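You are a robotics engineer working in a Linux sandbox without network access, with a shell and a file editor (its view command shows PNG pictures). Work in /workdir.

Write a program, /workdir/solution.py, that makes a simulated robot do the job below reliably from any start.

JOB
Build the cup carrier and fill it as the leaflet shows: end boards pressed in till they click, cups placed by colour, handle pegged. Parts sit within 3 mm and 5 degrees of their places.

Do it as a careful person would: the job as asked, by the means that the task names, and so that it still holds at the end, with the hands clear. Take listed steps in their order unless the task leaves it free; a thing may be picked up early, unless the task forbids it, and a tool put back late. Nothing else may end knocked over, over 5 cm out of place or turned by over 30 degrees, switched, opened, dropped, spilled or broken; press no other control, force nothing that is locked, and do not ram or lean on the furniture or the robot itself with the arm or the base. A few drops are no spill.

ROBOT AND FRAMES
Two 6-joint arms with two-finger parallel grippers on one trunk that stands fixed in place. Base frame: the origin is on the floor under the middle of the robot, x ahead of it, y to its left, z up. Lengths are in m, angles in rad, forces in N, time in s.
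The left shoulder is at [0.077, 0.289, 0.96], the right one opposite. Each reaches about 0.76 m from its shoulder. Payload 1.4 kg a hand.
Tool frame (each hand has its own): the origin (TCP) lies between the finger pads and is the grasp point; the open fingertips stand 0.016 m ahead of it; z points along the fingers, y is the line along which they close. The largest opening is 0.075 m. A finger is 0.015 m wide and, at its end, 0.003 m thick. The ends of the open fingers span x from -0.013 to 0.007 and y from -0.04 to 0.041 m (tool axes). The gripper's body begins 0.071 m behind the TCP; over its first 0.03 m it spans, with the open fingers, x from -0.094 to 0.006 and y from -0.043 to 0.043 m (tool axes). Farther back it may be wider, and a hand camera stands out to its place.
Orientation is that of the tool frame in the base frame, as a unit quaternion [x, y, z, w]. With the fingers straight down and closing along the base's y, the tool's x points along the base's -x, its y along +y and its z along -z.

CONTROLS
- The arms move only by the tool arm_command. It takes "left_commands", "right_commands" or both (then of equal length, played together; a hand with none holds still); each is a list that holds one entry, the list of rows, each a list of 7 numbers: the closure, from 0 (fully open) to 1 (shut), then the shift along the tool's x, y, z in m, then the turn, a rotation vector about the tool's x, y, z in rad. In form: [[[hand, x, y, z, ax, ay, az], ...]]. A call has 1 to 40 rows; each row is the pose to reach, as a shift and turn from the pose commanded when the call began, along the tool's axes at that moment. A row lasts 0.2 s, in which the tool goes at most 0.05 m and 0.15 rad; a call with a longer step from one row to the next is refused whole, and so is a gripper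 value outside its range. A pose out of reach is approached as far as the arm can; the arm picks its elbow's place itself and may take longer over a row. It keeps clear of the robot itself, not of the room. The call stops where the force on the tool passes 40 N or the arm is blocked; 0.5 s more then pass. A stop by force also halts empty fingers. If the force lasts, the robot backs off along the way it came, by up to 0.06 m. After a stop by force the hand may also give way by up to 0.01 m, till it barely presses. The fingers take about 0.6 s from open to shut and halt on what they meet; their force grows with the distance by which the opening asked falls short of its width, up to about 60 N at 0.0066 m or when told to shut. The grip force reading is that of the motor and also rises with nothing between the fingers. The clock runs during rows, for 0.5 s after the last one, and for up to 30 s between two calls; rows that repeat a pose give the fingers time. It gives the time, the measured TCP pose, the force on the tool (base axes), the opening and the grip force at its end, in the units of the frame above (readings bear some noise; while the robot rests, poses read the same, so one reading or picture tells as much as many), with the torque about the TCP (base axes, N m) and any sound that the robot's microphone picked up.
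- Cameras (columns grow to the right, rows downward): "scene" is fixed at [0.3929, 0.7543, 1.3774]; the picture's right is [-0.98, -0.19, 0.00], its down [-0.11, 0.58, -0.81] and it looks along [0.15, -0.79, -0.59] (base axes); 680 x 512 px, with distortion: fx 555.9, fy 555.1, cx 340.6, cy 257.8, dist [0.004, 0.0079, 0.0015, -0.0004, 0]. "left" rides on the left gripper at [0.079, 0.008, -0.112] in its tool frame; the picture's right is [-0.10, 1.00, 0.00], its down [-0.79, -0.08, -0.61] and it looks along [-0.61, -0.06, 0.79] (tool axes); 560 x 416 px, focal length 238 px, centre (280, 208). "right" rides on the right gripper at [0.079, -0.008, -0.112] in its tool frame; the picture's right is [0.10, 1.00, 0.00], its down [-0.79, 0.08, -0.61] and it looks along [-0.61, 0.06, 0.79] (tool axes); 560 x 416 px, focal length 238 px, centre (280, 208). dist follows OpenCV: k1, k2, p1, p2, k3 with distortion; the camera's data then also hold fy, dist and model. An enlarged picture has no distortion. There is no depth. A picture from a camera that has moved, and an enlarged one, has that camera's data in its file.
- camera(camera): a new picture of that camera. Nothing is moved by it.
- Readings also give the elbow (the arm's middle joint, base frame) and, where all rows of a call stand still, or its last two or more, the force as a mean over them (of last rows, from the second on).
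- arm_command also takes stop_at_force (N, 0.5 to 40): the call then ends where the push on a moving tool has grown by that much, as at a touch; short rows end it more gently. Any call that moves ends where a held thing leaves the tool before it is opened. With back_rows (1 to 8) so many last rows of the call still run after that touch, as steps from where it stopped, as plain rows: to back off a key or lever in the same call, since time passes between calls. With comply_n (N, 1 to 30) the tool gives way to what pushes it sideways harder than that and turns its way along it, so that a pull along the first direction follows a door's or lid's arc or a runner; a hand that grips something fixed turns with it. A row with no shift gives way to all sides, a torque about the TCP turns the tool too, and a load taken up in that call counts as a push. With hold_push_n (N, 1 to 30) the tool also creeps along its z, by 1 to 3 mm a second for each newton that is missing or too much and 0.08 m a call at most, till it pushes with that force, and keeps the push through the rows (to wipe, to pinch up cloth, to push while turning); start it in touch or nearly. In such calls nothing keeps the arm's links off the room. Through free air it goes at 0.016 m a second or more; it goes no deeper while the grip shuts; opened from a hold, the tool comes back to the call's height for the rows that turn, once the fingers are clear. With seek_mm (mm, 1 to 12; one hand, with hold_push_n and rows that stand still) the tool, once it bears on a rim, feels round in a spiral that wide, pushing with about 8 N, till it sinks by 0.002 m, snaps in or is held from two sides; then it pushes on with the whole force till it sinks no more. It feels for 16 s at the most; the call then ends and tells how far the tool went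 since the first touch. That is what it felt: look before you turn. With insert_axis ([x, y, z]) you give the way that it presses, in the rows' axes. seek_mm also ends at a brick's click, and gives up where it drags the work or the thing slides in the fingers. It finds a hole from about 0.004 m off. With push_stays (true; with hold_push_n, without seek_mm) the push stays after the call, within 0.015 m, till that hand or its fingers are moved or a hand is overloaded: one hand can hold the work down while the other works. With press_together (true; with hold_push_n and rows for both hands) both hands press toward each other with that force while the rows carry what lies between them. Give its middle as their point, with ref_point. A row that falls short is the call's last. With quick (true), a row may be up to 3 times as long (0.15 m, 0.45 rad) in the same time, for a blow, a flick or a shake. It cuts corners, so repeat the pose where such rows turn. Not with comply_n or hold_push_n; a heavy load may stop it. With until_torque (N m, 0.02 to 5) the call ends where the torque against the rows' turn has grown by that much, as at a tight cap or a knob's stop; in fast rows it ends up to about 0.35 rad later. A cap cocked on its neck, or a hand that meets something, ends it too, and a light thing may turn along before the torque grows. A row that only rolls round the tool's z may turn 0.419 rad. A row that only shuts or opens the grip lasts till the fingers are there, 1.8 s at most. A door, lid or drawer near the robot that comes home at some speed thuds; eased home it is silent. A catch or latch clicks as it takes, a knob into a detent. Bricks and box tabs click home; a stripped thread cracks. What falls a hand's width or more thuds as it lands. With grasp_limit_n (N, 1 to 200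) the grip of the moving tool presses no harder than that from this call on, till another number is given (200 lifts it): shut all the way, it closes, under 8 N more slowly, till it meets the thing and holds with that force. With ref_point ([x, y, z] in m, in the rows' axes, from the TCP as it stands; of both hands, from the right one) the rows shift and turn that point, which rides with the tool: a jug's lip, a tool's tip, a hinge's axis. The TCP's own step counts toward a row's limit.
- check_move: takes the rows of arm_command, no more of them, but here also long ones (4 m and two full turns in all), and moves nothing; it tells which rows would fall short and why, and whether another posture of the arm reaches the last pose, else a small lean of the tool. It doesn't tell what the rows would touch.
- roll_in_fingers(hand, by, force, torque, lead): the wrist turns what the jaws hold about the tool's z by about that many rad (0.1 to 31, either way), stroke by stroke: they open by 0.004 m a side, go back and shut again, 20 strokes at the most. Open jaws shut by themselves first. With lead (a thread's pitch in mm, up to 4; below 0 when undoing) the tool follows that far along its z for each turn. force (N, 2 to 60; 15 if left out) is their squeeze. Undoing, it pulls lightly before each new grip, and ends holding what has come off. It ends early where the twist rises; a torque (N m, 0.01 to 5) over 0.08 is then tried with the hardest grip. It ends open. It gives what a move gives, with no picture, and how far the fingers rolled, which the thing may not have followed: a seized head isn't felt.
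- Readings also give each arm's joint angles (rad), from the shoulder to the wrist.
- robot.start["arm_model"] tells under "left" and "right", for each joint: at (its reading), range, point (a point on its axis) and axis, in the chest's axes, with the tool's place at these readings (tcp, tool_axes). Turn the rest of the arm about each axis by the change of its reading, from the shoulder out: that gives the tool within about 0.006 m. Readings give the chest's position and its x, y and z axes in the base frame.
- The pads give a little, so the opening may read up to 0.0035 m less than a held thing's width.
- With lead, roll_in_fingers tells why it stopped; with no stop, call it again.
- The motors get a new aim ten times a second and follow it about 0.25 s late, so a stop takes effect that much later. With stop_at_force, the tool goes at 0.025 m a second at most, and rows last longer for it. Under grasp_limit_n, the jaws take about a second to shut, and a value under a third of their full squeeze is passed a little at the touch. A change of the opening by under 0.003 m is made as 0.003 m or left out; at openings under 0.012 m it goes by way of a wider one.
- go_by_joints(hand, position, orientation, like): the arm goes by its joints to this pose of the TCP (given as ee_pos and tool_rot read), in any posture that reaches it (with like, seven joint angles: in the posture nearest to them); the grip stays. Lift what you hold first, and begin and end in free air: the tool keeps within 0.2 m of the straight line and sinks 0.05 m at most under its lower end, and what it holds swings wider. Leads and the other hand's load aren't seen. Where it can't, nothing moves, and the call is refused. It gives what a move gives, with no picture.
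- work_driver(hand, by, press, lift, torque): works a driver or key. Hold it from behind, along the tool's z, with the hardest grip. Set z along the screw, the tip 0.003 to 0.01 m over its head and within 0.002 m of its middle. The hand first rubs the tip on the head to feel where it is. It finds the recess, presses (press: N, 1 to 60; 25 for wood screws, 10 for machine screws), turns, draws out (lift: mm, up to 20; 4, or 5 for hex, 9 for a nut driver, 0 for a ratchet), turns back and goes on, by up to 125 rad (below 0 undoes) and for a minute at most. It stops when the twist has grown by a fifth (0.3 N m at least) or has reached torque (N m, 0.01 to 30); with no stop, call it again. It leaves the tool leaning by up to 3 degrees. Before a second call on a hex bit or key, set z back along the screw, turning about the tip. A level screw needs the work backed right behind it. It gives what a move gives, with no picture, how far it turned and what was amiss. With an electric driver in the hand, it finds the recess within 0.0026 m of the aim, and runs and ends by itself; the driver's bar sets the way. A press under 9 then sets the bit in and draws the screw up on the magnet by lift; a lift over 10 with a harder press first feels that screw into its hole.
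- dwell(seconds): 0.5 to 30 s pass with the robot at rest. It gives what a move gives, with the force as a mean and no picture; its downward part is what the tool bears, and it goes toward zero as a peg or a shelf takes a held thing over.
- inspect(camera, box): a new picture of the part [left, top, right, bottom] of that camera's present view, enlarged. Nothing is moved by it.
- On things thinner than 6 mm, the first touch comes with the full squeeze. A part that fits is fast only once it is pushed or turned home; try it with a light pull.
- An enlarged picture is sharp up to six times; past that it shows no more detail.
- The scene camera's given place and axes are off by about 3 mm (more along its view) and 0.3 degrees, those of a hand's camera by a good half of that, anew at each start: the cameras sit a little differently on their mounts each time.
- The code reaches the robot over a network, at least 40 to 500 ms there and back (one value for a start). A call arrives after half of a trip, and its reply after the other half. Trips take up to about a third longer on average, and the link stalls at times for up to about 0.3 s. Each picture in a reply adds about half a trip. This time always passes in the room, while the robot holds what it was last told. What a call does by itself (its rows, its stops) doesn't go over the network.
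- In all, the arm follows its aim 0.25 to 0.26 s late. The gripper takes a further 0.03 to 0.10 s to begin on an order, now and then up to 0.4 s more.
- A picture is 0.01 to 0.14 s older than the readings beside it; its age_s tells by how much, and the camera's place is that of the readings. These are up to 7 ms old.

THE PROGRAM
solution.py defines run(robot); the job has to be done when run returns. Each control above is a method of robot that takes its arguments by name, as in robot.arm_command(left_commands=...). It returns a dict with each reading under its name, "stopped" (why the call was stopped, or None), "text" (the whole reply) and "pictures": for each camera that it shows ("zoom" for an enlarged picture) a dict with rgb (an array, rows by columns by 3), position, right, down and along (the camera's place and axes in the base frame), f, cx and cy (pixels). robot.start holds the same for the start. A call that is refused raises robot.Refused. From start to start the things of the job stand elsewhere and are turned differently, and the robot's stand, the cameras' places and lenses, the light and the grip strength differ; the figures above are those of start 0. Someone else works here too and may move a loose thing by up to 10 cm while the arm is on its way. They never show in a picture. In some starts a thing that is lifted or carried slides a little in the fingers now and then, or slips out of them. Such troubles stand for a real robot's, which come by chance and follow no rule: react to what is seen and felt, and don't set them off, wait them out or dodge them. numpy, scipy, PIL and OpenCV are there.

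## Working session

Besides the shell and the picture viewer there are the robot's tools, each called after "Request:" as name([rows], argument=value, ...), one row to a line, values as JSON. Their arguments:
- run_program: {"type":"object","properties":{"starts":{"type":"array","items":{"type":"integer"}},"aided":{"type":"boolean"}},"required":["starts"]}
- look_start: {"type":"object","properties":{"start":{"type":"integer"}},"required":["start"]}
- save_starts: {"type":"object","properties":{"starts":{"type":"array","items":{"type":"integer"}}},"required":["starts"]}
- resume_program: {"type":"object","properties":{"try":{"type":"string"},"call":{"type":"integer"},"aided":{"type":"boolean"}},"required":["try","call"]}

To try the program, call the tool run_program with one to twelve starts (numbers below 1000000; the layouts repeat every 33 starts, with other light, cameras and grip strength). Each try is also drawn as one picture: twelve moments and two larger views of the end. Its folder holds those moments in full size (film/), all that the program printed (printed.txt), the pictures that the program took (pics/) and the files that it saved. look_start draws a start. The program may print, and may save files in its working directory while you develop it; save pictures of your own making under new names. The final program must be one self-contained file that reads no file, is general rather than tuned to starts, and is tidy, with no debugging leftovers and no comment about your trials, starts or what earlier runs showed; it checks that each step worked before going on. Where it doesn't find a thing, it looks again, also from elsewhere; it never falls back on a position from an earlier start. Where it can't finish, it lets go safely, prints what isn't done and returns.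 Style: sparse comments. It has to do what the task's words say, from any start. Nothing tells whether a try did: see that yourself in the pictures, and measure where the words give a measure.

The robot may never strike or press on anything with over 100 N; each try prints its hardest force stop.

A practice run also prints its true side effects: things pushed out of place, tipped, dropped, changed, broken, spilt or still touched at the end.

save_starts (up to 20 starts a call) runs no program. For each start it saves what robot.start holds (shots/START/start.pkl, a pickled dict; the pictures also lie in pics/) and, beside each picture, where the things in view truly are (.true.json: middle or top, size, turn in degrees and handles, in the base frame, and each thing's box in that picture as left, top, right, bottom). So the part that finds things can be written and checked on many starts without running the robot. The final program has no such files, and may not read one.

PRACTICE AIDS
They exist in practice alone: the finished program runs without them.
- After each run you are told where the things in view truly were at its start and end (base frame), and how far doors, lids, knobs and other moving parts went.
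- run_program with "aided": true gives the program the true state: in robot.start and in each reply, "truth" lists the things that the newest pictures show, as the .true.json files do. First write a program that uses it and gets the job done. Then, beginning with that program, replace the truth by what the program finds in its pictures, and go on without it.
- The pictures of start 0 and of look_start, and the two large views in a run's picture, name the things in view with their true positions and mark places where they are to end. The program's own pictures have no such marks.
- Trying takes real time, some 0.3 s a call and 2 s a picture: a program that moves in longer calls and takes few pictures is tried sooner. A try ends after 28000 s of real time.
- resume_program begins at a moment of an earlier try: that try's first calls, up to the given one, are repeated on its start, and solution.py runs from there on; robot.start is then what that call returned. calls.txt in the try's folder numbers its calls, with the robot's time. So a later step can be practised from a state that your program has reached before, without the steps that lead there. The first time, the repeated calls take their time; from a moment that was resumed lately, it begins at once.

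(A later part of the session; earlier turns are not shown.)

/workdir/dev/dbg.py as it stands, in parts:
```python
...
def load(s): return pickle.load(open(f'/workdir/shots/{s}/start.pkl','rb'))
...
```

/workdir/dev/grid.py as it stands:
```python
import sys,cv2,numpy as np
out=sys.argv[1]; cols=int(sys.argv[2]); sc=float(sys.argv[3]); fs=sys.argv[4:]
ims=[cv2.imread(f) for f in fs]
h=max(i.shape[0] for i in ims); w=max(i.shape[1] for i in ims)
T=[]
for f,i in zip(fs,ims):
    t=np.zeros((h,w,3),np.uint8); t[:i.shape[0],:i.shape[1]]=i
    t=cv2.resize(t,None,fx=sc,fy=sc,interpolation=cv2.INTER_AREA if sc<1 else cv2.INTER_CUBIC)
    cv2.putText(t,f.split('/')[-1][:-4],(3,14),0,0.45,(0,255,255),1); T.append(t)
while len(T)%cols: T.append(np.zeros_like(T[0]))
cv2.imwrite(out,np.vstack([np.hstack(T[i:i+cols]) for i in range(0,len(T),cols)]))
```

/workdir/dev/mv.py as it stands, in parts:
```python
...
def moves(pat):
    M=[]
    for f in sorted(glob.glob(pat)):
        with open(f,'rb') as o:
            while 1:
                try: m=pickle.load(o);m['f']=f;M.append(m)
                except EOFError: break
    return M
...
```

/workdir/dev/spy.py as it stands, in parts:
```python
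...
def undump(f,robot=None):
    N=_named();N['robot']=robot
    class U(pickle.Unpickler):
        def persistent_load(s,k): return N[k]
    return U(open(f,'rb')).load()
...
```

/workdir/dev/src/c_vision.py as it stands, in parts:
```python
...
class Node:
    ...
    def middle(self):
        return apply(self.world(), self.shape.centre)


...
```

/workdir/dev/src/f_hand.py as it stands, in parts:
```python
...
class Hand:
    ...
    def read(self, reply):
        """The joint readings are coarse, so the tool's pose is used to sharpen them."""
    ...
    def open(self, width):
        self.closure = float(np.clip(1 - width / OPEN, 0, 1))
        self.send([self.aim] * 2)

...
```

```bash
cd /workdir/dev/src; cat k_cell.py l_handling.py
```

```text
# ---------------------------------------------------------------- the two hands among the things

def corners(node, T=None):
    return apply(node.world() if T is None else T, node.shape.corners)


class Cell:
    """Moves the hands about and keeps what is known of the things up to date."""

    def __init__(self, robot):
        self.hands = [Hand(robot, 'left', 1), Hand(robot, 'right', -1)]
        self.things, self.bounds = [], ANYWHERE

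    def other(self, hand):
        return self.hands[hand is self.hands[0]]

    def family(self, node):
        """The things that share a foot with this one, and so move with it."""
        return [n for n in self.things if n.chain()[-1] is node.chain()[-1]]

    def space(self, hand, without=(), shy=True):
        things = [n for n in self.things if n not in (*without, hand.load)]
        return Space(hand, things, self.other(hand) if shy else None)

    def spaces(self, *without):
        return [self.space(hand, without, shy=False) for hand in self.hands]

    def way_to(self, hand, goal):
        hull = hand.hull(hand.width)
        if hand.load:
            hull = np.vstack([hull, apply(inv(hand.tool.T), hand.load.dots())])
        return route(self.space(hand), hand.q, goal, hull)

    def travel(self, hand, goal):
        hand.slack = between(np.eye(4), hand.slack, 0.6)
        hand.refresh()
        path = self.way_to(hand, goal)
        if path is None and not self.parked(self.other(hand)):
            self.park(self.other(hand))
            path = self.way_to(hand, goal)
        if path is None:
            raise Upset(f'the {hand.name} hand has no clear way')
        spy('travel', hand.name, len(path))  #DBG
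        hand.drive(path)
        if hand.adrift:
            hand.jump(hand.aim)

    def parked(self, hand):
        return norm(hand.tool.T[:3, 3] - stance(hand, PARKED)[:3, 3]) < 0.04

    def park(self, hand):
        if not self.parked(hand):
            path = self.way_to(hand, backward(hand.side, stance(hand, PARKED))[0])
            if path is None:
                raise Upset(f'the {hand.name} hand has no clear way back')
            hand.drive(path)

    def make_room(self, hand, joints):
        space = self.space(hand)
        space.things = space.other
        if min(space.gap(q, hand.hull(OPEN), 0) for q in joints) < 0.018:
            self.park(self.other(hand))

    def look(self, sights, stages=COARSE, subject=None, guesses=()):
        """Takes a picture for each (hand, points to show) and fits the hands and the things near them to these."""
        views = [hand.view(focus, self.other(hand).body) for hand, focus in sights]
        spy_look(self, views, sights, stages, subject, guesses)  #DBG
        return self.match(views, sights, stages, subject, guesses)

    def match(self, views, sights, stages, subject, guesses):
        centre = np.vstack([focus for _, focus in sights]).mean(0)
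        nodes = [n for n in self.things if n.shape is not LEAFLET and norm(n.middle() - centre) < n.shape.radius + 0.12]
        free = {m: m.play for n in nodes + [hand.tool for hand, _ in sights] for m in n.chain() if m.play is not None}
        before, tries = {n: n.T for n in free}, []
        for guess in (None, *guesses):
            if guess is not None:
                settle(before)
                subject.parent.T = subject.parent.T @ guess
            tries.append((Fit(views, nodes, self.things, free, stages), {n: n.T for n in free}))
        fit, poses = max(tries, key=lambda t: t[0].support([subject])[0] + 0.02 * (t is tries[0]))
        settle(poses)
        spy('look', [round(v.zoom, 1) for v in views], [round(fit.support(nodes, v)[0], 2) for v in views], round(fit.cost), *[tw(inv(before[h.tool]) @ h.tool.T) for h, _ in sights], [round(t[0].support([subject])[0], 2) for t in tries])  #DBG
        spy_fit(views, fit)  #DBG
        for node in nodes:
            family = self.family(node)
            if node is family[0] and node.shape not in (RACK, STAND) or node is subject:
                family = family if node is family[0] else [node]
                if fit.support(family)[1] > 15 and evidence(views, family, self.things, fit) < 0.25:
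                    settle(before)
                    raise Upset(f'the {node.name} is not where it was', node)
        for hand in self.hands:
            hand.trust()
        return fit

    def watch(self, hand, points, worker_joints):
        """Takes a hand to where its camera sees the points from another side than the working hand's does."""
        worker, centre = self.other(hand), points.mean(0)
        ghosts = [n for q in worker_joints for n in worker.ghost(q)]
        own = unit(centre - worker.eye.world()[:3, 3])
        eye, hull = hand.eye.T, hand.hull(hand.width)
        ahead = [shift(*-(eye[:3, 3] + distance * unit(np.array([-0.24, side, 1]))))
                 for distance in (0.25, 0.3, 0.37) for side in (-0.4, 0, 0.4)]
        tools = np.array([hanging(*centre, heading, lean, sway) for heading in range(-120, 121, 15)
                          for lean in (10, 25, 40, 52, 63) for sway in (-20, 0, 20)])
        tools = np.vstack([(tools[:, None] @ np.array(ahead)).reshape(-1, 4, 4), [hand.tool.T]])
        joints, margin = hand.joints_for(tools)
        sight = centre - (tools @ eye)[:, :3, 3]
        cost = (2 * abs(unit(sight) @ own) ** 2 + 4 * norm(sight, axis=1) + 2 * abs(unit(sight)[:, 2] + 0.5)
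                + 0.1 * abs(joints - hand.q).sum(1))
        cost[-1] -= 0.3
        space, best = self.space(hand, shy=False), (np.inf, None)
        space.other = tree_of(*(n.dots() for n in ghosts))
        for k in [k for k in np.argsort(cost) if margin[k] > 0.1][:500]:
            if cost[k] > best[0]:
                break
            if space.gap(joints[k], hull) > 0.02:
                hand.tool.T = tools[k]
                hidden = 1 - hand.lens.sees(points, self.things + ghosts[:7], 6 * MM).mean()
                best = min(best, (cost[k] + 4 * hidden, k), key=lambda b: b[0])
        hand.refresh()
        spy('watch', best, sight[best[1] or 0])  #DBG
        if best[1] is None:
            self.park(hand)
        elif best[1] < len(tools) - 1:
            self.travel(hand, joints[best[1]])
        return best[1] is not None

    def outlooks(self, spot):
        """Pictures from the free hands: from where they are, then from the stances that face the spot best."""
        hands = [hand for hand in self.hands if not hand.load]
        stances = [(hand, stance(hand, numbers)) for hand in hands for numbers in SURVEY]
        stances.sort(key=lambda s: norm(apply(inv(s[1] @ s[0].eye.T), spot) * [1, 1, 0.5]))
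        for hand, T in [(min(hands, key=lambda h: norm(h.tool.T[:3, 3] - spot)), None)] + stances:
            if T is not None:
                goal = backward(hand.side, T)[0]
                self.make_room(hand, [goal])
                if (path := self.way_to(hand, goal)) is None:
                    continue
                hand.drive(path)
            yield hand.view(hiders=self.other(hand).body).freeze()

    def find_again(self, node):
        """Looks for a thing, with all that rests on it, first near where it was and then all over the table."""
        family = self.family(node) or [node]
        known, foot = [n for n in self.things if n not in family], node.chain()[-1]
        spot, views = foot.T[:3, 3], []
        near = np.clip(spot[:2] + [[-0.16], [0.16]], *self.bounds) if node in self.things else self.bounds
        for view in self.outlooks(spot):
            views.append(view)
            bounds, was = near if len(views) < 6 else self.bounds, {node: node.T, foot: foot.T}
            if len(family) == 1 and node.shape in RESTS:
                worth = hunt(views, node, known, bounds)
            else:
                wood = [n for n in family if n.shape.hue == 'wood']
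                worth = search(views, foot, wood, known, bounds, 0.04 if len(wood) > 2 else 0.014, 2 * math.pi)
            spy('again', node.name, len(views), round(worth, 2), node.middle())  #DBG
            spy_views(views, family, known)  #DBG
            if worth > max(SEEN, 0.65 - 0.04 * len(views)):
                self.things += [n for n in family if n not in self.things]
                return
            settle(was)
        raise Failed(f'the {node.name} was not found')


def settle(poses):
    for node, T in poses.items():
        node.T = T
# ---------------------------------------------------------------- taking, fitting and putting down

IN_HAND = np.array([3 * MM, 1 * MM, 3 * MM, 0.7 * DEG, 3 * DEG, 0.7 * DEG])
LEANS = [turn(x=a * DEG) for a in (-5, 5)]


class Handling(Cell):
    def approach(self, part, hand, grasp, pick):
        """Brings the open hand over a part and looks at it, and at what is round it, from there."""
        part.T = inv(part.parent.world()) @ pick.part
        self.make_room(hand, pick.joints[[0, -1]])
        hand.open(grasp.width + KINDS[part.shape].spare[0])
        self.travel(hand, pick.joints[-1])
        self.look([(hand, np.vstack([corners(part) + 0.06 * d for d in (EX, EY, -EX, -EY)]))], subject=part)
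        hand.slide(shift(z=0.75 * HOVER) @ part.world() @ grasp.T)
        self.look([(hand, corners(part))], subject=part)

    def grip(self, part, hand, grasp, T, back=EZ):
        """Eases the open hand onto a part that is at T, and shuts it."""
        for distance in (0.02, 0.02, 0):
            target = pose(distance * back) @ T @ grasp.T
            if norm(np.cross(target[:3, 3] - hand.tool.T[:3, 3], back)) > 1.5 * MM or not distance:
                hand.slide(target, 0.25)
        spy('at', tw(inv(T @ grasp.T) @ hand.tool.T))  #DBG
        hand.shut(KINDS[part.shape].squeeze)
        spy('shut', hand.width, tw(inv(T @ grasp.T) @ hand.tool.T))  #DBG
        if abs(hand.width - grasp.width + MM) > 3.5 * MM:
            self.let_go(hand, grasp.width + KINDS[part.shape].spare[0], back)
            raise Upset(f'the {part.name} was missed')

    def let_go(self, hand, width, back=EZ):
        hand.load = None
        hand.relax()
        hand.open(width)
        hand.slide(pose(HOVER * back) @ hand.tool.T, 0.25)

    def hold(self, part, hand, grasp):
        part.parent, part.T = seated(np.eye(4), hand.tool, IN_HAND), inv(grasp.T)
        hand.load, hand.grasp = part, grasp

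    def take(self, part, hand, grasp, pick):
        self.approach(part, hand, grasp, pick)
        self.grip(part, hand, grasp, part.world())
        self.hold(part, hand, grasp)
        hand.slide(shift(z=HOVER) @ hand.tool.T, free=False)

    def set_down(self, hand, option):
        """Stands or lays what the hand holds on the bare table."""
        part = hand.load
        self.make_room(hand, option.joints[[0, -1]])
        self.travel(hand, option.joints[-1])
        self.look([(hand, np.vstack([corners(part), corners(part, option.part)]))], subject=part)
        for height in (0.015, 0.002):
            hand.slide(shift(z=height) @ option.part @ inv(part.world()) @ hand.tool.T, 0.2, free=height > 0.01)
        hand.press(-3.5 * EZ)
        rest = RESTS[part.shape][0][0]
        foot = flat(*part.world()[:2, 3], yaw_of(option.part) if part.shape is not PEG else
                    math.atan2(*part.world()[1::-1, 2]))
        part.parent, part.T = Node('foot', T=foot, play=LOOSE), rest
        self.let_go(hand, hand.grasp.width + KINDS[part.shape].spare[0])
        self.look([(hand, corners(part))], subject=part)

    def drag(self, handle, hand, grasp, pick, stations):
        """Slides the carrier over the table through the stations, by one of its own parts."""
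        foot = handle.chain()[-1]
        start = foot.T
        self.make_room(hand, hand.joints_for(stations @ inv(start) @ pick.part @ grasp.T)[0])
        self.approach(handle, hand, grasp, pick)
        self.grip(handle, hand, grasp, handle.world() @ inv(handle.T) @ upright(handle.parent) @ handle.T)
        hold = inv(foot.T) @ hand.tool.T
        tools = stations @ inv(start) @ foot.T @ hold
        try:
            hand.drive(hand.joints_for(tools)[0], 0.25, -3 * EZ, free=False)
            lag = levelled(tools[-1] @ inv(hold)) @ inv(levelled(hand.tool.T @ inv(hold)))
            spy('dragged', tw(inv(tools[-1]) @ hand.tool.T), hand.force)  #DBG
            hand.slide(between(tools[-1], lag @ tools[-1], 0.8), 0.2, -3 * EZ, free=False)
            spy('dragged', tw(inv(tools[-1]) @ hand.tool.T), hand.force)  #DBG
            hand.relax()
        finally:
            foot.T = levelled(hand.tool.T @ inv(hold))
            self.let_go(hand, grasp.width + KINDS[handle.shape].spare[1])
        self.look([(hand, corners(self.family(handle)[0]))], subject=handle, guesses=LEANS[:2 * (handle.shape is LONG)])

    def rake(self, bar, hand, joints, T):
        """Draws the shut fingers through the joints, so that they bring the bar to about T."""
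        self.make_room(hand, joints)
        hand.open(0)
        self.travel(hand, joints[0])
        tools = inv(bar.world()) @ np.array([hand.pose_at(q) for q in joints[1:]])
        self.look([(hand, corners(bar))], subject=bar)
        tools = bar.world() @ tools
        for tool in (shift(z=0.022) @ tools[0], tools[0]):
            hand.slide(tool, 0.25)
        hand.drive(np.clip(hand.joints_for(tools[1:])[0], Q_LOW, Q_HIGH), 0.25, free=False)
        bar.parent.T = T @ inv(bar.T)
        hand.open(OPEN)
        self.find_again(bar)


def upright(seat):
    """What would turn a seated part back to how it should stand, leaving it where it is."""
    return pose(r=(inv(seat.T) @ seat.seat)[:3, :3])


class Fitting:
    """Puts what a hand holds into its seat, while the other hand looks on."""

    def __init__(self, cell, hand, seat):
        self.cell, self.hand, self.seat, self.part, self.grasp = cell, hand, seat, hand.load, hand.grasp
        self.kind, self.watched = KINDS[self.part.shape], False

    def goal(self, depth=0.0):
        return self.seat.parent.world() @ self.seat.seat @ pose(-self.kind.way * depth)

    def inward(self):
        return self.goal()[:3, :3] @ self.kind.way

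    def aim(self, depth):
        return self.goal(depth) @ self.bias(depth) @ inv(self.part.world()) @ self.hand.tool.T

    def bias(self, depth):
        """A board's notches have to meet the long slats as these stand, leaning or not."""
        if self.part.shape is not CROSS or depth < 0.012:
            return np.eye(4)
        slats = [n for n in self.cell.family(self.seat) if n.shape is LONG]
        offsets = [wrap(apply(inv(self.goal()) @ n.world(), [0, 0, 0.029])[0], PITCH * MM) for n in slats]
        return shift(x=(min(offsets) + max(offsets)) / 2)

    def offsets(self):
        X = self.part.shape.corners
        if self.kind.turns.shape[0] > 2:
            X = X * [0, 0, 1]
        return apply(inv(self.goal()) @ self.part.world(), X) - X

    def depth(self):
        return -(self.offsets() @ self.kind.way).mean()

    def aside(self):
        """How far the leading end is off its line."""
        leading = self.offsets()[self.part.shape.corners @ self.kind.way > self.part.shape.centre @ self.kind.way]
        return norm(np.cross(leading - self.bias(self.depth())[:3, 3], self.kind.way), axis=1).max()

    def watch(self, depth):
        shape, hand = self.part.shape, self.hand
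        leading = shape.dots[np.argsort(-shape.dots @ self.kind.way)[:len(shape.dots) // 4:len(shape.dots) // 200 + 1]]
        joints = hand.joints_for(np.array([self.aim(depth + 0.01), self.aim(depth / 2), self.aim(0)]))[0]
        self.watched = self.cell.watch(self.cell.other(hand), apply(self.goal(depth), leading), joints)

    def look(self, stages=FINE, guesses=()):
        focus = np.vstack([corners(self.part), corners(self.part, self.goal())])
        hands = [self.hand, self.cell.other(self.hand)][:1 + self.watched]
        self.cell.look([(hand, focus) for hand in hands], stages, self.part, guesses)
        self.note('seen', tw(self.part.parent.T if self.hand.load else np.eye(4)))  #DBG

    def note(self, word, *more):  #DBG
        spy('    ', word, tw(inv(self.goal()) @ self.part.world()), self.hand.force, *more)  #DBG

    def line_up(self, depth):
        self.hand.slide(self.aim(depth), 0.2)
        self.look()
        for _ in range(2):
            if self.aside() > 1.4 * MM or self.depth() < depth - 3 * MM:
                self.hand.slide(self.aim(depth), 0.15)
                self.note('again')  #DBG

    def enter(self, mouth, vigour):
        """One go at an opening: line up, move in softly, and jiggle where the part stands on the rim."""
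        self.line_up(mouth + 5 * MM)
        self.hand.slide(self.aim(mouth - 5 * MM), 0.15, free=False)
        self.note('in')  #DBG
        if self.depth() > mouth - 4 * MM:
            self.hand.shake(2.5 * self.inward(), vigour)
            self.note('shaken')  #DBG

    def home(self, attempt):
        """The last stretch; tells whether the part is then where it belongs."""
        hand, kind = self.hand, self.kind
        if kind is CUP:
            self.line_up(5 * MM)
        hand.slide(self.aim(0), 0.15, free=not kind.push)
        for _ in range(3 * (not kind.push)):
            if abs(self.depth()) > 0.8 * MM:
                hand.slide(self.aim(0), 0.1)
        self.note('down')  #DBG
        if self.depth() > 3 * MM:
            hand.shake(3 * self.inward())
        if kind.push:
            hand.press(min(kind.push * (1 + 0.6 * attempt), kind.push + 3 * attempt + 9 * (kind.push < 30)) * self.inward())
            self.note('pressed')  #DBG
            hand.press(np.zeros(3))
        self.look()
        return abs(self.depth()) < (2 * MM if kind.push else MM) and (self.part.shape is not END or 'snap' in hand.heard)

    def insert(self):
        goes, last = 0, None
        for _ in range(24):
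            ahead = self.kind.mouths[self.kind.mouths < self.depth() + 4 * MM]
            mouth = ahead[0] if len(ahead) else 0
            goes = goes + 1 if mouth == last else 0
            if goes > (7 if mouth else 3):
                break
            try:
                if mouth != last and mouth and self.part.shape is BAR:
                    self.watch(mouth)
                last = mouth
                if mouth:
                    self.enter(mouth, min(1 + 0.1 * goes, 1.4))
                elif self.home(goes):
                    return True
            except Stopped:
                if self.hand.load is None:
                    raise
        return False

    def sits(self):
        return norm(self.offsets(), axis=1).max() < self.kind.leeway

    def release(self):
        self.seat.T = inv(self.seat.parent.world()) @ self.part.world()
        self.seat.T = self.seat.seat @ untwist(np.clip(twist(inv(self.seat.seat) @ self.seat.T), *np.outer([-1.5, 1.5], self.kind.play)))
        self.part.parent, self.part.T = self.seat, np.eye(4)
        self.cell.let_go(self.hand, self.grasp.width + self.kind.spare[1], -self.inward())
        self.look(COARSE, LEANS[:2 * (self.part.shape is LONG)])

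    def grip_again(self):
        self.cell.grip(self.part, self.hand, self.grasp, self.part.world() @ upright(self.seat), -self.inward())
        self.cell.hold(self.part, self.hand, self.grasp)

    def run(self):
        hand, sag = self.hand, self.hand.sag
        hand.heard = ''
        self.watch(self.kind.mouths[0])
        self.look(COARSE)
        for attempt in range(4):
            if attempt:
                self.grip_again()
                self.look()
            if not self.insert():
                hand.slide(self.aim(self.kind.mouths[0] + 0.02), 0.2, free=False)
                raise Upset(f'the {self.part.name} does not go in')
            hand.sag = (sag + hand.sag) / 2
            self.release()
            spy('SITS', self.part.name, norm(self.offsets(), axis=1).max())  #DBG
            if self.sits():
                break
```

```bash
cd /workdir/dev/src; cat m_job.py; cd ..; cat spy.py live.py build.py dbg.py
```

```text
# ---------------------------------------------------------------- the job

DETOUR = 6
EASY = 4.5


def unhandiness(places):
    """How badly the carrier stands for the steps to come: it is best near the robot, and crosswise."""
    x, y, askew = places[..., 0, 3], places[..., 1, 3], np.arcsin(np.minimum(abs(places[..., 0, 0]), 1))
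    return 40 * np.maximum(x - 0.38, 0) + 20 * abs(y) + 5 * np.maximum(askew - 0.25, 0)


class Job(Handling):
    def begin(self):
        base = Node('base', BASE)
        views = survey(self.hands, base) or survey(self.hands, base)
        if not views:
            raise Failed('the base was not found')
        self.base = loose('base', BASE, base.T)
        stock = Stock(views, self.base)
        self.things, self.bounds, self.bar = stock.things, stock.bounds, stock.bar
        self.steps = [stock.plates[:3], stock.plates[3:5], stock.plates[5:], stock.cups, [stock.bar], stock.pegs]

    def host(self, shape):
        return self.bar if shape is PEG else self.base

    def fitted(self, part):
        return part.chain()[-1] is self.base.parent

    def vacant(self, shape):
        taken = [n.world()[:3, 3] for n in self.family(self.base) if n.shape is shape]
        return [T for T in self.host(shape).world() @ np.array(PLACES[shape])
                if all(norm(T[:3, 3] - p) > 0.015 for p in taken)]

    def picks(self, part):
        for hand in self.hands:
            if hand.load is part:
                return {(hand, hand.grasp): Option(part.world(), None, 0)}
        return reach(self.spaces(part), part.shape, [part.world()])

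    def puts(self, part):
        return reach(self.spaces(part), part.shape, self.vacant(part.shape), True)

    def prospects(self, places, parts, picks):
        """For each place of the carrier, what it would cost to fill the seats of these parts."""
        to_base, total = inv(self.base.world()), 0
        around = tree_of(*(apply(to_base, n.dots()) for n in self.family(self.base)))
        for shape in dict.fromkeys(part.shape for part in parts):
            partners = {(hand, grasp): min([DETOUR + 2] + [picks[p][hand, grasp].cost for p in parts
                                                           if p.shape is shape and (hand, grasp) in picks[p]])
                        for hand in self.hands for grasp in KINDS[shape].grasps if grasp.fitting}
            for T in self.vacant(shape):
                total = total + np.minimum(outlook(places, shape, to_base @ T, partners, around), 30)
        return total

    def plan_drag(self, parts, picks):
        """A way to slide the carrier to where the parts go in more easily, if that is worth it."""
        carrier, foot = self.family(self.base), self.base.parent
        handles = [n for n in carrier if n.shape is END] or [n for n in carrier if n.shape is LONG]
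        start = foot.T
        now = self.prospects(start[None], parts, picks)[0] + 20 * (not self.puts(parts[0]))
        ahead = 0 if parts[0].shape in (BAR, PEG) else 1
        if not handles or now < (EASY * len(parts) if ahead else 20) and ahead * unhandiness(start) < 4:
            return None
        floor, outline = Floor([n for n in self.things if n not in carrier], self.bounds), sparse(BASE.dots, 0.012)
        least = min(0.012, floor.room(start[None], outline)[0] - 2 * MM)
        places = floor.places([[0.32, -0.12], [0.58, 0.13]], 0.02, yaw_of(start) + np.arange(-105, 106, 15) * DEG, outline, 0.014)
        if not len(places):
            return None
        moves = np.array([twist(inv(start) @ T) for T in places])
        costs = (self.prospects(places, parts, picks) + ahead * unhandiness(places)
                 + 1.5 + 0.15 * len(carrier) + 4 * norm(moves[:, :2], axis=1) + 0.4 * abs(moves[:, 5]))
        grips = [(handle, *key, pick) for handle in handles
                 for key, pick in reach(self.spaces(handle), handle.shape, [handle.world()]).items() if key[1].fitting]
        spaces = {hand: self.space(hand, carrier, False) for hand in self.hands}
        best = now + ahead * unhandiness(start) - 1, None
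        for k in np.argsort(costs):
            if costs[k] > best[0] - 0.5:
                break
            stations = np.array([between(start, places[k], s) for s in np.linspace(0, 1, 13)])
            if floor.room(stations, outline).min() < least:
                continue
            ways = []
            for handle, hand, grasp, pick in grips:
                tools = stations @ inv(start) @ pick.part @ grasp.T
                joints, cost = awkwardness(hand, np.vstack([tools, [shift(z=HOVER) @ tools[-1]]]))
                ways.append((costs[k] + 0.3 * (cost + pick.cost + grasp.cost), joints, (handle, hand, grasp, pick, stations)))
            for cost, joints, plan in sorted(ways, key=lambda w: w[0]):
                if cost < best[0] and spaces[plan[1]].passes(joints[::3], plan[1].hull(plan[2].width), 0.012):
                    foot.T = places[k]
                    best = min(best, (cost + 20 * (not self.puts(parts[0])), plan), key=lambda b: b[0])
                    foot.T = start
                    break
        spy('drag', round(now, 1), round(best[0], 1), best[1] and (tw(start), tw(best[1][-1][-1]), best[1][0].name, best[1][1].name))  #DBG
        return best[1]

    def plan_relay(self, part, picks, puts):
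        """A spot on the table to which one grasp can bring the part and from which another can put it in."""
        if part.shape not in RESTS or not picks or not puts:
            return np.inf, None, None, None, None
        rest = RESTS[part.shape][0][0]
        yaws = np.arange(0, max(RESTS[part.shape][0][2], 1), 20) * DEG
        floor = Floor([n for n in self.things if n is not part], self.bounds)
        places = floor.places([[0.22, -0.52], [0.62, 0.53]], 0.03, yaws, sparse(apply(rest, part.shape.dots), 0.015), 0.025)
        costs = sum(outlook(places, part.shape, rest, {key: o.cost for key, o in ends.items()}) for ends in (picks, puts))
        costs = costs + 3 * norm(places[:, :2, 3] - part.middle()[:2], axis=1)
        spaces, best, tried = self.spaces(part), (np.inf, None, None, None, None), []
        for k in np.argsort(costs):
            if costs[k] > best[0] - 1 or costs[k] == np.inf or len(tried) > 40:
                break
            if all(norm(places[k] - T) > 0.05 for T in tried):
                tried.append(places[k])
                there = reach(spaces, part.shape, [places[k] @ rest], only={*picks, *puts})
                cost, *first = pair(picks, there)
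                best = min(best, (cost + pair(there, puts)[0], *first), key=lambda b: b[0])
        return best

    def plan_rake(self, bar):
        """A stroke of shut fingers that swings one end of a far bar toward the robot."""
        floor, outline = Floor([n for n in self.things if n is not bar], self.bounds), sparse(BAR.dots, 0.01)
        spaces, best = self.spaces(bar), (np.inf, None)
        for space, T, angle in itertools.product(spaces, alike(BAR, [bar.world()]), (15, 28, 42)):
            hand, hull = space.hand, space.hand.hull(0)
            shoulder = apply(inv(T), hand.limbs[0].T[:3, 3])
            side = -np.sign(shoulder[1])
            swings = [T @ shift(x=0.07) @ turn(z=side * a * DEG) @ shift(x=-0.07) for a in np.linspace(0, angle, 5)]
            if floor.room(np.array(swings[1:]), outline).min() < 0.006:
                continue
            after = min([12] + [o.cost + key[1].cost for key, o in reach(spaces, BAR, swings[-1:]).items()])
            after += 25 * norm(apply(swings[-1], [-0.1, 0, 0]) - hand.limbs[0].T[:3, 3])
            for heading, lean in itertools.product(range(-45, 46, 15), (10, 20, 30, 37, 43, 48)):
                tool = hanging(0, 0, 0, math.atan2(-shoulder[1], -0.1 - shoulder[0]) / DEG + heading, lean)
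                X = apply(tool, hull)
                tips = X[X[:, 2] < X[:, 2].min() + 0.016]
                if norm(tips[:, :2], axis=1).max() > 0.05:
                    continue
                x, y, _ = tips[np.argmin(side * tips[:, 1])]
                tool = shift(-0.1 - x, side * 0.015 - y, -0.005 - X[:, 2].min()) @ tool
                tools = [pose((S @ tool)[:3, 3], (T @ tool)[:3, :3]) for S in swings]
                away = shift(*(side * 0.012 * swings[-1][:3, 1])) @ tools[-1]
                joints, cost = awkwardness(hand, np.array([shift(z=HOVER) @ tools[0], *tools, away, shift(z=HOVER) @ away]))
                cost = cost + after + 8 * tool[1, 2] ** 2
                if cost < best[0] and min(space.gap(q, hull, 0) for q in joints) > 0.008:
                    best = cost, (hand, joints, swings[-1])
        spy('rake', round(best[0], 1), best[1] and (tw(bar.world()), tw(best[1][2]), best[1][0].name))  #DBG
        return best[1]

    def put(self, hand, option):
        self.make_room(hand, option.joints)
        self.travel(hand, option.joints[-1])
        host = self.host(hand.load.shape)
        Fitting(self, hand, seated(inv(host.world()) @ option.part, host, KINDS[hand.load.shape].play)).run()

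    def advance(self, parts):
        """Does the next thing that brings one of these parts nearer to its seat."""
        held = [hand.load for hand in self.hands if hand.load]
        for part in parts:
            if part not in self.things:
                self.find_again(part)
        picks = {part: self.picks(part) for part in held or parts}
        if not held and self.drags < 3 and (plan := self.plan_drag(parts, picks)):
            self.drags += 1
            return self.drag(*plan)
        puts = {part: self.puts(part) for part in picks}
        plans = {part: pair(picks[part], puts[part]) for part in picks}
        part = min(plans, key=lambda p: plans[p][0] + 5 * (p.shape.hue == 'white'))
        plan, direct = plans[part], True
        if plan[0] > 11:
            for p in picks:
                relay = self.plan_relay(p, picks[p], puts[p])
                if relay[0] + 1 < plan[0]:
                    part, plan, direct = p, relay, False
        cost, hand, grasp, pick, put = plan
        if hand is None:
            if part.shape is BAR and not held and puts[part] and (plan := self.plan_rake(part)):
                return self.rake(part, *plan)
            raise Failed(f'the {part.name} is out of reach')
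        spy('PLAN', part.name, hand.name, direct, round(cost, 1), tw(grasp.T), pick.gap, put.gap, put.joints[0])  #DBG
        if not held:
            self.take(part, hand, grasp, pick)
        self.put(hand, put) if direct else self.set_down(hand, put)

    def recover(self, upset):
        lost = upset.lost
        for hand in self.hands:
            if lost and hand.load is lost:
                lost.parent, lost.T = Node('foot', T=levelled(shift(*lost.middle())), play=LOOSE), np.eye(4)
                hand.load = None
                hand.open(hand.grasp.width + 0.015)
        if lost:
            self.find_again(lost)

    def work(self):
        for step in self.steps:
            self.drags, upset = 0, None
            for _ in range(8 + 3 * len(step)):
                parts = [part for part in step if not self.fitted(part)]
                if not parts:
                    break
                checkpoint(self)  #DBG
                try:
                    if upset:
                        upset, last = None, upset
                        self.recover(last)
                    self.advance(parts)
                except Upset as trouble:
                    print(trouble)
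                    spy('UPSET', trouble)  #DBG
                    upset = trouble
            else:
                raise Failed(f'the {parts[0].name} could not be put in')
        for hand in self.hands:
            self.park(hand)


def run(robot):
    job = Job(robot)
    job.begin()
    job.work()
import os,time,pickle,io
def spy(*a): print('  .',*a,flush=True)
def spy_reply(hand,reply): pass
def spy_look(*a): pass
def spy_fit(*a): pass
def checkpoint(*a): pass
def tw(T): d=twist(T); return np.round(np.r_[d[:3]*1e3,d[3:]/DEG],1)
def _named():
    G=globals();N={k:v for k,v in G.items() if isinstance(v,Shape) or (isinstance(v,type) and k in('Node','View','Hand','Job','Stock','Cell','Grasp','Option'))}
    for k in('FINGERS','LIMBS'): N.update({f'{k}{i}':s for i,s in enumerate(G[k])})
    N.update({f'g{j}_{i}':g for j,k in enumerate(KINDS.values()) for i,g in enumerate(k.grasps)})
    N.update({'cup'+k:s for k,s in CUPS.items()});return N
def dump(obj,f):
    ids={id(v):k for k,v in _named().items()}
    class P(pickle.Pickler):
        def persistent_id(s,o): return 'robot' if hasattr(type(o),'is_robot') and not isinstance(o,type) else ids.get(id(o))
    with open(f,'wb') as o: P(o).dump(obj)
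def undump(f,robot=None):
    N=_named();N['robot']=robot
    class U(pickle.Unpickler):
        def persistent_load(s,k): return N[k]
    return U(open(f,'rb')).load()
def draw(view,nodes,hiders,sc=2,fit=None,gain=.7):
    im=cv2.resize((255*(view.rgb/255.)**gain).astype(np.uint8),None,fx=sc,fy=sc,interpolation=cv2.INTER_CUBIC)
    for o in ([o for o in fit.lines if o.view is view] if fit else [Outline(view,n,hiders,7) for n in nodes]):
        if not len(o.X):continue
        uv=o.locate()
        if not fit:o.aim()
        for i,(u,a,s) in enumerate(zip(uv,o.along,o.span)):
            col=(0,255,255) if not fit else (0,255,0) if o.hold[i]>.4 else (255,0,255)
            p,q=[tuple(np.round(((u+k*a*s*.15+.5)*sc-.5)*16).astype(int)) for k in (-1,1)]
            cv2.line(im,p,q,col,1,cv2.LINE_AA,4)
    return im
def spy_move(*a): pass
def spy_views(*a): pass
np.set_printoptions(legacy='1.25',precision=4,suppress=True,linewidth=200)
class Proxy:
    is_robot=True
    def __init__(s,r): s.r,s.start,s.Refused,s.n,s.t=r,r.start,r.Refused,0,0
    def __getattr__(s,k):
        def f(**a):
            s.n+=1;out=getattr(s.r,k)(**a);s.t=out.get('time_s',s.t);return out
        return f
def spy(*a):
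    with open('log.txt','a') as f: print(f'{PX.n} {PX.t:.0f}s',*a,file=f)
def spy_reply(hand,reply):
    t=[l for l in reply['text'].splitlines() if not l.startswith(('left_','right_','time_s','chest','left joints','right joints'))]
    if t: spy('   reply',hand.name,' | '.join(t)[:260])
def spy_look(job,views,*a):
    for v in views: v.tones={}
    dump((job,views,*a),f'look{PX.n:04d}.pkl')
def spy_fit(views,fit):
    ims=[draw(v,None,None,1,fit) for v in views];h=max(i.shape[0] for i in ims)
    cv2.imwrite(f'look{PX.n:04d}.jpg',np.hstack([np.pad(i,((0,h-i.shape[0]),(0,0),(0,0))) for i in ims])[...,::-1])
def checkpoint(job): spy('checkpoint');dump((job,PX.n),f'ck{PX.n:04d}.pkl')
def spy_move(h,before,drag,pace,free):
    with open('moves.pkl','ab') as f: pickle.dump(dict(n=PX.n,side=h.side,q0=before,q=h.q,goal=h.goal,drag=drag,sag=h.sag.copy(),push=h.push,pace=pace,free=free,load=h.load and h.load.name,force=h.force),f)
_run=run
def run(robot):
    global PX
    PX=Proxy(robot);t=time.time()
    try:
        if RESUME:
            job,PX.n=undump(RESUME,PX);job.work()
        else: _run(PX)
    except Exception as e:
        import traceback;spy(traceback.format_exc());print('EXC',repr(e))
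    spy('end',round(time.time()-t),round(time.process_time()))
def spy_views(views,family,known):
    cv2.imwrite(f'look{PX.n:04d}.jpg',draw(views[-1],family,family+known,1)[...,::-1])
    for v in views: v.tones={}
    dump((views,family,known),f'find{PX.n:04d}.pkl')
import glob,sys
src=[open(f).read().strip('\n') for f in sorted(glob.glob('/workdir/dev/src/*.py'))]
text='\n\n\n'.join(src)+'\n'
if 'final' in sys.argv:
    text=''.join(l for l in text.splitlines(True) if '#DBG' not in l)
else:
    r=[a for a in sys.argv[1:] if a.endswith('.pkl')]
    text+=f'\nRESUME={r[0] if r else None!r}\n'+open('/workdir/dev/spy.py').read()+open('/workdir/dev/live.py').read()+''.join(open(a).read() for a in sys.argv[1:] if a.endswith('.py'))
compile(text,'solution.py','exec')
open('/workdir/solution.py','w').write(text);print(len(text.splitlines()),'lines')
import glob,pickle,json,sys,time
for f in sorted(glob.glob('/workdir/dev/src/*.py')): exec(compile(open(f).read(),f,'exec'),globals())
exec(open("/workdir/dev/spy.py").read())
np.set_printoptions(precision=4,suppress=True,linewidth=190)
def load(s): return pickle.load(open(f'/workdir/shots/{s}/start.pkl','rb'))
def truth(s):
    T={}
    for c in ['scene','left','right']:
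        for t in json.load(open(f'/workdir/shots/{s}/pics/000_{c}.true.json'))['things']: T[(t['name'],tuple(t['centre']))]=t
    return list(T.values())
def tnodes(tr):
    N={}
    g=lambda n:[t for t in tr if t['name']==n]
    t=g('carrier base')[0];N['base']=Node('base',BASE,flat(*t['centre'][:2],t['yaw']*DEG))
    L=g('long slat');C=g('cross slat')
    pts=np.array([t['centre'][:2] for t in sorted(L+C,key=lambda t:t['centre'][1])]);d=unit(pts[-1]-pts[0]);yaw=math.atan2(d[1],d[0])-math.pi/2
    c=pts.mean(0)+d*.036
    N['rack']=Node('rack',RACK,flat(*c,yaw))
    for i,s in enumerate([LONG]*3+[CROSS]*2+[END]*2): N[f'p{i}']=Node(f'p{i}',s,shift(0,(i-3)*.036,.006),N['rack'])
    t=g('handle bar')[0];N['bar']=Node('bar',BAR,flat(*t['centre'][:2],t['yaw']*DEG,.738))
    for i,t in enumerate(g('tall tea cup')): N[f'c{i}']=Node(f'c{i}',CUPS['white'],flat(*t['centre'][:2],0))
    return N
def grid(ims,cols,f='/workdir/dev/v/a.png'):
    h=max(i.shape[0] for i in ims);w=max(i.shape[1] for i in ims)
    ims=[np.pad(i,((0,h-i.shape[0]),(0,w-i.shape[1]),(0,0))) for i in ims]
    while len(ims)%cols: ims.append(ims[0]*0)
    cv2.imwrite(f,np.vstack([np.hstack(ims[i:i+cols]) for i in range(0,len(ims),cols)])[...,::-1])
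```

```bash
cd /workdir; awk '$1>=304' runs/019_start12/log.txt | cut -c1-260 | head -80; ls runs/019_start12 | tail -50 | tr '\n' ' '; sed -n '330,360p' runs/019_start12/calls.txt | cut -c1-200
```

```text
304 492s look [2.1, 3.0] [0.77, 0.82] 11 [-2.1  0.3 -2.4 -0.1  0.  -0. ] [ 0.   0.3 -0.   0.  -0.   0. ] [0.81]
304 492s      seen [ 0.2 -0.3 -0.1 -0.4 -0.2  0. ] [ 0.8 -0.1 -0.5] [0. 0. 0. 0. 0. 0.]
304 492s SITS end board 0.0007566399927725841
304 492s checkpoint
304 492s PLAN green cup right True 2.3 [ -3.2   0.   73.    0.  168.    0. ] 0.03 0.00937851083471612 [ 0.5567  0.8632  1.2118  0.9446  1.4354 -0.8869]
306 508s travel right 1
308 512s look [1.7] [0.82] 5 [ 1.2 -1.8  1.7  0.4 -0.5 -0. ] [0.77]
310 514s look [3.0] [0.81] 1 [ 0.8 -0.3  0.8  0.  -0.3 -0. ] [0.79]
311 516s at [-0.5  0.1  0.   0.1 -0.2  0.1]
312 519s shut 0.0477 [ 0.4  0.3  0.4  0.1 -0.1  0.1]
313 521s travel right 3
314 527s watch (2.8406322617081137, 923) [ 0.2561 -0.1372 -0.0747]
314 527s travel left 4
318 540s look [2.2, 2.3] [0.77, 0.8] 41 [ 0.9  0.1  0.8 -0.1  0.1 -0.1] [ 3.2  2.7  1.1 -0.2  0.4  0.3] [0.76]
318 540s      seen [ 2.1 -2.2 57.5 -0.2 -0.5 -0.4] [-1.3 -0.7 -0.2] [ 0.2  0.6  0.2  0.6 -0.3 -0.2]
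321 543s look [2.3, 2.5] [0.77, 0.79] 37 [ 0.1 -0.4 -0.8  0.  -0.1  0.1] [ 0.5 -0.4 -0.  -0.1  0.   0.1] [0.74]
321 543s      seen [ 0.3  1.2 47.4  0.3 -0.7 -0.3] [ 0.6 -0.3 -1.7] [ 0.8  0.7  0.2  0.3 -0.9 -0.1]
322 545s      in [-0.4  0.1 36.3  0.2 -0.1 -0.2] [-0.2 -0.2 -0.1]
325 547s look [2.7, 3.2] [0.8, 0.76] 37 [-0.9  0.   0.8  0.4 -0.   0.1] [ 0.7 -0.7  0.  -0.1 -0.   0. ] [0.71]
325 547s      seen [-1.3  0.   5.3 -0.3  0.5 -0.3] [-0.5  0.4 -0.1] [ 1.5  0.7 -0.9  0.6 -0.3 -0.1]
326 549s      down [ 0.2  0.7 -0.3 -0.2  0.1 -0.1] [-0.7  0.9  1.3]
327 550s      pressed [ 0.3  1.2 -0.3 -0.1  0.2 -0.1] [0.4 0.1 1.1]
330 552s look [2.6, 3.3] [0.81, 0.77] 46 [ 1.3 -0.7 -1.3  0.1  0.1 -0.1] [ 0.6 -0.5 -2.5 -0.   0.1  0. ] [0.72]
330 552s      seen [ 1.   1.   0.  -0.4 -0.2  0.1] [ 0.6  0.  -0.3] [ 0.8  0.6  0.4  0.7 -0.7 -0.1]
335 557s look [3.1, 3.4] [0.79, 0.77] 22 [-0.  -1.  -0.1  0.3 -0.3  0. ] [ 0.7 -0.1 -0.6 -0.  -0.1 -0.1] [0.79]
335 557s      seen [ 1.1  1.  -0.5  0.  -0.1  0. ] [-0.1 -0.2  0.3] [0. 0. 0. 0. 0. 0.]
335 557s SITS green cup 0.0016085726187818408
335 557s checkpoint
335 557s PLAN green cup right True 3.4 [ -4.5   0.   72.9   0.  146.    0. ] 0.02665224510975657 0.010298965299761317 [ 0.7947  0.6238  1.7087  0.279   1.3733 -0.3418]
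336 564s travel right 2
338 569s look [1.5] [0.79] 3 [-0.2  1.2 -0.  -0.3 -0.2  0.2] [0.82]
340 571s look [2.4] [0.76] 1 [ 0.3  0.4  1.1 -0.1  0.3  0. ] [0.82]
341 573s at [-1.2  0.9 -1.4 -0.1 -0.1 -0.2]
342 576s shut 0.0474 [-0.8  1.2 -0.2  0.  -0.2 -0.3]
344 586s travel right 3
345 593s watch (2.722470168380057, 185) [ 0.1493 -0.1967 -0.1703]
345 593s travel left 3
349 606s look [1.8, 2.3] [0.46, 0.8] 11 [-3.2  0.1 -1.1  0.3 -0.2 -0.3] [-0.1 -0.2  2.3  0.2 -0.1 -0.1] [0.3]
349 606s      seen [ 62.4  -6.3 133.9  -2.6 -16.7   2.1] [ 0.6  1.6 10.7] [ 0.4  0.3 -1.9 -0.1 -4.1  0. ]
352 612s look [1.7, 2.3] [0.47, 0.8] 10 [-0.1  0.3  1.7  0.1 -0.2 -0.1] [-0.4 -0.4  0.5  0.   0.   0. ] [0.32]
352 612s      seen [ 86.6  -6.2 123.1  -3.8 -18.6   2.8] [-0.6  3.2  9.3] [ 1.3  0.6 -3.2  0.3 -4.9 -0.2]
353 621s      again [-14.8  -0.7  34.    0.4   2.4  -0.6] [-0.8 -0.8  0.4]
354 623s      again [-8.5  0.1 37.9  0.5  1.6 -0.3] [ 0.  -0.4 -0.9]
355 624s      in [-3.8 -2.  34.8 -0.1  0.7 -0.3] [0.3 0.4 0.3]
358 627s look [2.1, 3.5] [0.56, 0.8] 20 [ 0.3 -0.7  0.6 -0.6  0.2  0.4] [ 0.  -0.4  0.5 -0.1  0.1  0.1] [0.33]
358 627s      seen [ 4.7 -3.4 12.7  0.7  0.9  0. ] [ 0.2 -0.7  2.6] [ 0.6 -0.4 -3.5 -0.3 -2.8  0.2]
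359 629s      again [ 7.2 -5.   9.2 -0.7 -1.2 -0. ] [2.1 2.1 1.9]
360 631s      again [ 8.1 -5.3  8.1 -0.9 -1.5 -0. ] [2.7 1.1 0.5]
361 632s      down [ 9.1 -6.2  7.6 -1.1 -2.  -0.1] [1.1 0.8 2.6]
363 636s      pressed [-10.1   3.1 -10.8   0.5   1.6  -0.1] [-0.7 -0.6 -0.1]
366 637s look [2.2, 3.6] [0.44, 0.79] 20 [ 0.2 -0.8 -1.2  0.1  0.3  0. ] [-0.8  0.7 -0.4  0.3 -0.  -0. ] [0.28]
366 637s      seen [-4.   3.5 -9.6  0.5 -2.5 -0.2] [ 0.6 -0.4 -0.8] [ 0.6  0.5 -3.  -0.3 -7.1  0.2]
369 640s look [2.3, 3.4] [0.38, 0.78] 15 [ 0.1  0.4  0.5  0.2  0.2 -0.1] [-0.3  0.5 -0.4  0.1  0.1 -0.1] [0.26]
369 640s      seen [-14.7   3.7  -6.3  -0.1   1.8  -0.4] [-1.7 -1.4 -0.6] [ 2.4 -0.1 -2.8  0.1 -7.7 -0.1]
370 642s      again [-10.4   2.3  -1.5   0.4   1.8  -0.1] [-3.2 -1.8 -1.1]
371 644s      again [-5.5  0.6 -0.   0.2  1.1 -0.1] [ 0.1  0.4 -1.7]
372 645s      down [-1.6 -0.7  0.3 -0.1  0.2 -0.1] [-0.4  0.3 -0.3]
373 646s      pressed [-5.6  1.  -3.6  0.1  0.9 -0. ] [ 0.1  0.1 -0.4]
376 648s look [2.3, 3.6] [0.42, 0.81] 23 [ 0.1  0.1  1.1 -0.5  0.2 -0. ] [ 0.8 -0.  -0.  -0.1 -0.1  0.1] [0.25]
376 648s UPSET the green cup is not where it was
376 648s checkpoint
378 650s again green cup 1 0.0 [0.3799 0.0552 0.766 ]
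380 656s again green cup 2 0.0 [0.3799 0.0552 0.766 ]
383 669s again green cup 3 0.0 [0.3799 0.0552 0.766 ]
385 675s again green cup 4 0.0 [0.3799 0.0552 0.766 ]
387 680s again green cup 5 0.0 [0.3799 0.0552 0.766 ]
389 686s again green cup 6 0.16 [0.3823 0.4911 0.766 ]
391 693s again green cup 7 0.16 [0.3823 0.4911 0.766 ]
393 699s again green cup 8 0.16 [0.3823 0.4911 0.766 ]
395 703s again green cup 9 0.16 [0.3823 0.4911 0.766 ]
397 709s again green cup 10 0.16 [0.3823 0.4911 0.766 ]
399 713s again green cup 11 0.13 [0.7382 0.5055 0.766 ]
401 717s again green cup 12 0.01 [0.4125 0.3456 0.766 ]
403 721s again green cup 13 0.01 [0.4125 0.3456 0.766 ]
405 726s again green cup 14 0.01 [0.4125 0.3456 0.766 ]
407 730s again green cup 15 0.01 [0.4125 0.3456 0.766 ]
407 730s Traceback (most recent call last):
  File "solution.py", line 1967, in run
    else: _run(PX)
          ~~~~^^^^
look0304.pkl look0308.jpg look0308.pkl look0310.jpg look0310.pkl look0318.jpg look0318.pkl look0321.jpg look0321.pkl look0325.jpg look0325.pkl look0330.jpg look0330.pkl look0335.jpg look0335.pkl look0338.jpg look0338.pkl look0340.jpg look0340.pkl look0349.jpg look0349.pkl look0352.jpg look0352.pkl look0358.jpg look0358.pkl look0366.jpg look0366.pkl look0369.jpg look0369.pkl look0376.jpg look0376.pkl look0378.jpg look0380.jpg look0383.jpg look0385.jpg look0387.jpg look0389.jpg look0391.jpg look0393.jpg look0395.jpg look0397.jpg look0399.jpg look0401.jpg look0403.jpg look0405.jpg look0407.jpg moves.pkl pics printed.txt solution.py 330 551.9 s inspect
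331 553.2 s arm_command
332 554.3 s arm_command
333 556.8 s arm_command
334 556.9 s inspect
335 557.1 s inspect
336 563.8 s arm_command
337 569.1 s arm_command
338 569.2 s inspect
339 570.8 s arm_command
340 571.0 s inspect
341 573.2 s arm_command
342 575.9 s arm_command
343 578.4 s arm_command
344 586.2 s arm_command
345 593.4 s arm_command
346 603.6 s arm_command
347 605.6 s arm_command
348 605.8 s inspect
349 606.0 s inspect
350 612.2 s arm_command
351 612.3 s inspect
352 612.7 s inspect
353 621.1 s arm_command
354 623.0 s arm_command
355 624.5 s arm_command
356 626.8 s arm_command
357 626.9 s inspect
358 627.2 s inspect
359 629.2 s arm_command
360 630.7 s arm_command
```

```bash
cd /workdir/dev; python grid.py v/a.png 2 0.8 ../runs/019_start12/look0340.jpg ../runs/019_start12/look0349.jpg ../runs/019_start12/look0352.jpg ../runs/019_start12/look0358.jpg; cat > t40.py <<'E'
exec(open('dbg.py').read())
f=open('../runs/019_start12/moves.pkl','rb');M=[]
try:
    while 1:M.append(pickle.load(f))
except EOFError: pass
for m in M:
    if 335<m['n']<356: print(m['n'],m['side'],m['q0'],m['goal'],(m['q']-m['goal'])*1e3,m['force'],m['pace'])
job,n=undump('../runs/019_start12/ck0335.pkl')
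print([ (t.name,t.middle()) for t in job.things])
E
python t40.py
```

```text
337 -1 [ 0.5673  0.8411  1.074   1.1296  1.4359 -0.8826] [ 0.055   0.0278  2.4058  0.2031  1.3318 -0.4237] [ 5.4608 -1.3639 -0.8731 -1.6016  0.5434  3.3056] [1.8 0.8 0.5] 1.0
339 -1 [ 0.0604  0.0264  2.4049  0.2015  1.3324 -0.4204] [ 0.0478  0.0621  2.4331  0.137   1.3364 -0.4331] [ 1.7006  4.3976 -3.0096 -2.8663  1.895   2.8091] [0.2 0.7 0.6] 0.3
341 -1 [ 0.0495  0.0665  2.4301  0.1341  1.3383 -0.4303] [ 0.0484  0.1678  2.4913 -0.0327  1.3384 -0.4286] [ 2.7444 -7.6253 -0.5377  6.8079 -0.2444 -0.5032] [-0.4  0.4  0.7] 0.25
343 -1 [ 0.0531  0.1637  2.4949 -0.0368  1.3397 -0.4291] [ 0.0523  0.0206  2.4164  0.1849  1.3393 -0.4299] [ 3.4704  6.11   10.433  -5.1422  2.2294  2.5285] [ 1.5 -1.  -2.1] 0.3
344 1 [ 0.9718  0.0378  2.6363 -0.7234  1.6095  0.1984] [-0.5984  0.1834  1.5453  1.4129  1.5708 -0.5984] [-4.8757 -7.5324  3.7803 -5.2704  3.0655 -4.42  ] [ 1.2 -0.3  0.4] 1.0
345 -1 [ 0.0557  0.0268  2.4269  0.1798  1.3415 -0.4273] [ 0.7932  0.5256  1.5993  0.4868  1.3725 -0.343 ] [   4.3924  -66.6038  -42.956  -124.1375  -33.4925   11.5948] [ 0.6  1.6 10.7] 1.0
347 1 [-0.6033  0.1758  1.5491  1.4076  1.5739 -0.6028] [ 0.8353 -0.4813  2.5767  0.4687  1.3868 -0.8766] [ 4.2828 -7.0742 -7.0205 14.6169  2.2559  6.0101] [1.8 0.2 0.5] 1.0
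350 -1 [ 0.7976  0.459   1.5563  0.3627  1.339  -0.3314] [ 0.7998  0.5934  1.5532  0.5229  1.4096 -0.3398] [  15.767   -59.3422  -57.9344 -192.1822  -61.4818    6.9742] [-0.6  3.2  9.3] 0.2
353 -1 [ 0.8156  0.5341  1.4952  0.3307  1.3482 -0.3328] [ 0.7964  0.6075  1.5214  0.5608  1.4056 -0.3413] [-7.694   9.87   25.7583  6.4533  9.1575 -1.7576] [-0.8 -0.8  0.4] 0.15
354 -1 [ 0.7887  0.6173  1.5471  0.5672  1.4147 -0.3431] [ 0.7964  0.6075  1.5214  0.5608  1.4056 -0.3413] [-4.7868 11.8491 10.2382  6.8523  2.4034 -0.9649] [ 0.  -0.4 -0.9] 0.15
355 -1 [ 0.7916  0.6193  1.5316  0.5676  1.408  -0.3423] [ 0.7966  0.6207  1.5415  0.5273  1.4057 -0.3411] [-3.9713  2.9244  0.6886  7.0321  5.114  -1.6352] [0.3 0.4 0.3] 0.15
[('base', array([0.4198, 0.004 , 0.737 ])), ('rack', array([0.4152, 0.334 , 0.74  ])), ('long slat', array([0.4194, 0.0038, 0.761 ])), ('long slat', array([0.4811, 0.011 , 0.7613])), ('long slat', array([ 0.3583, -0.0049,  0.7609])), ('cross slat', array([0.4161, 0.0349, 0.765 ])), ('cross slat', array([ 0.4236, -0.0273,  0.7645])), ('end board', array([ 0.432 , -0.0892,  0.8045])), ('end board', array([0.4075, 0.0962, 0.805 ])), ('leaflet', array([0.7052, 0.0815, 0.8625])), ('green cup', array([ 0.3777, -0.2569,  0.766 ])), ('green cup', array([ 0.4565, -0.0549,  0.7795])), ('blue cup', array([ 0.3918, -0.1744,  0.766 ])), ('blue cup', array([ 0.5611, -0.3025,  0.766 ])), ('white cup', array([ 0.5069, -0.1994,  0.766 ])), ('white cup', array([ 0.2534, -0.2723,  0.766 ])), ('handle bar', array([0.5604, 0.0447, 0.738 ])), ('peg block', array([ 0.2982, -0.3662,  0.745 ])), ('peg', array([ 0.4443, -0.363 ,  0.7368])), ('peg', array([ 0.3468, -0.3909,  0.7605]))]
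```

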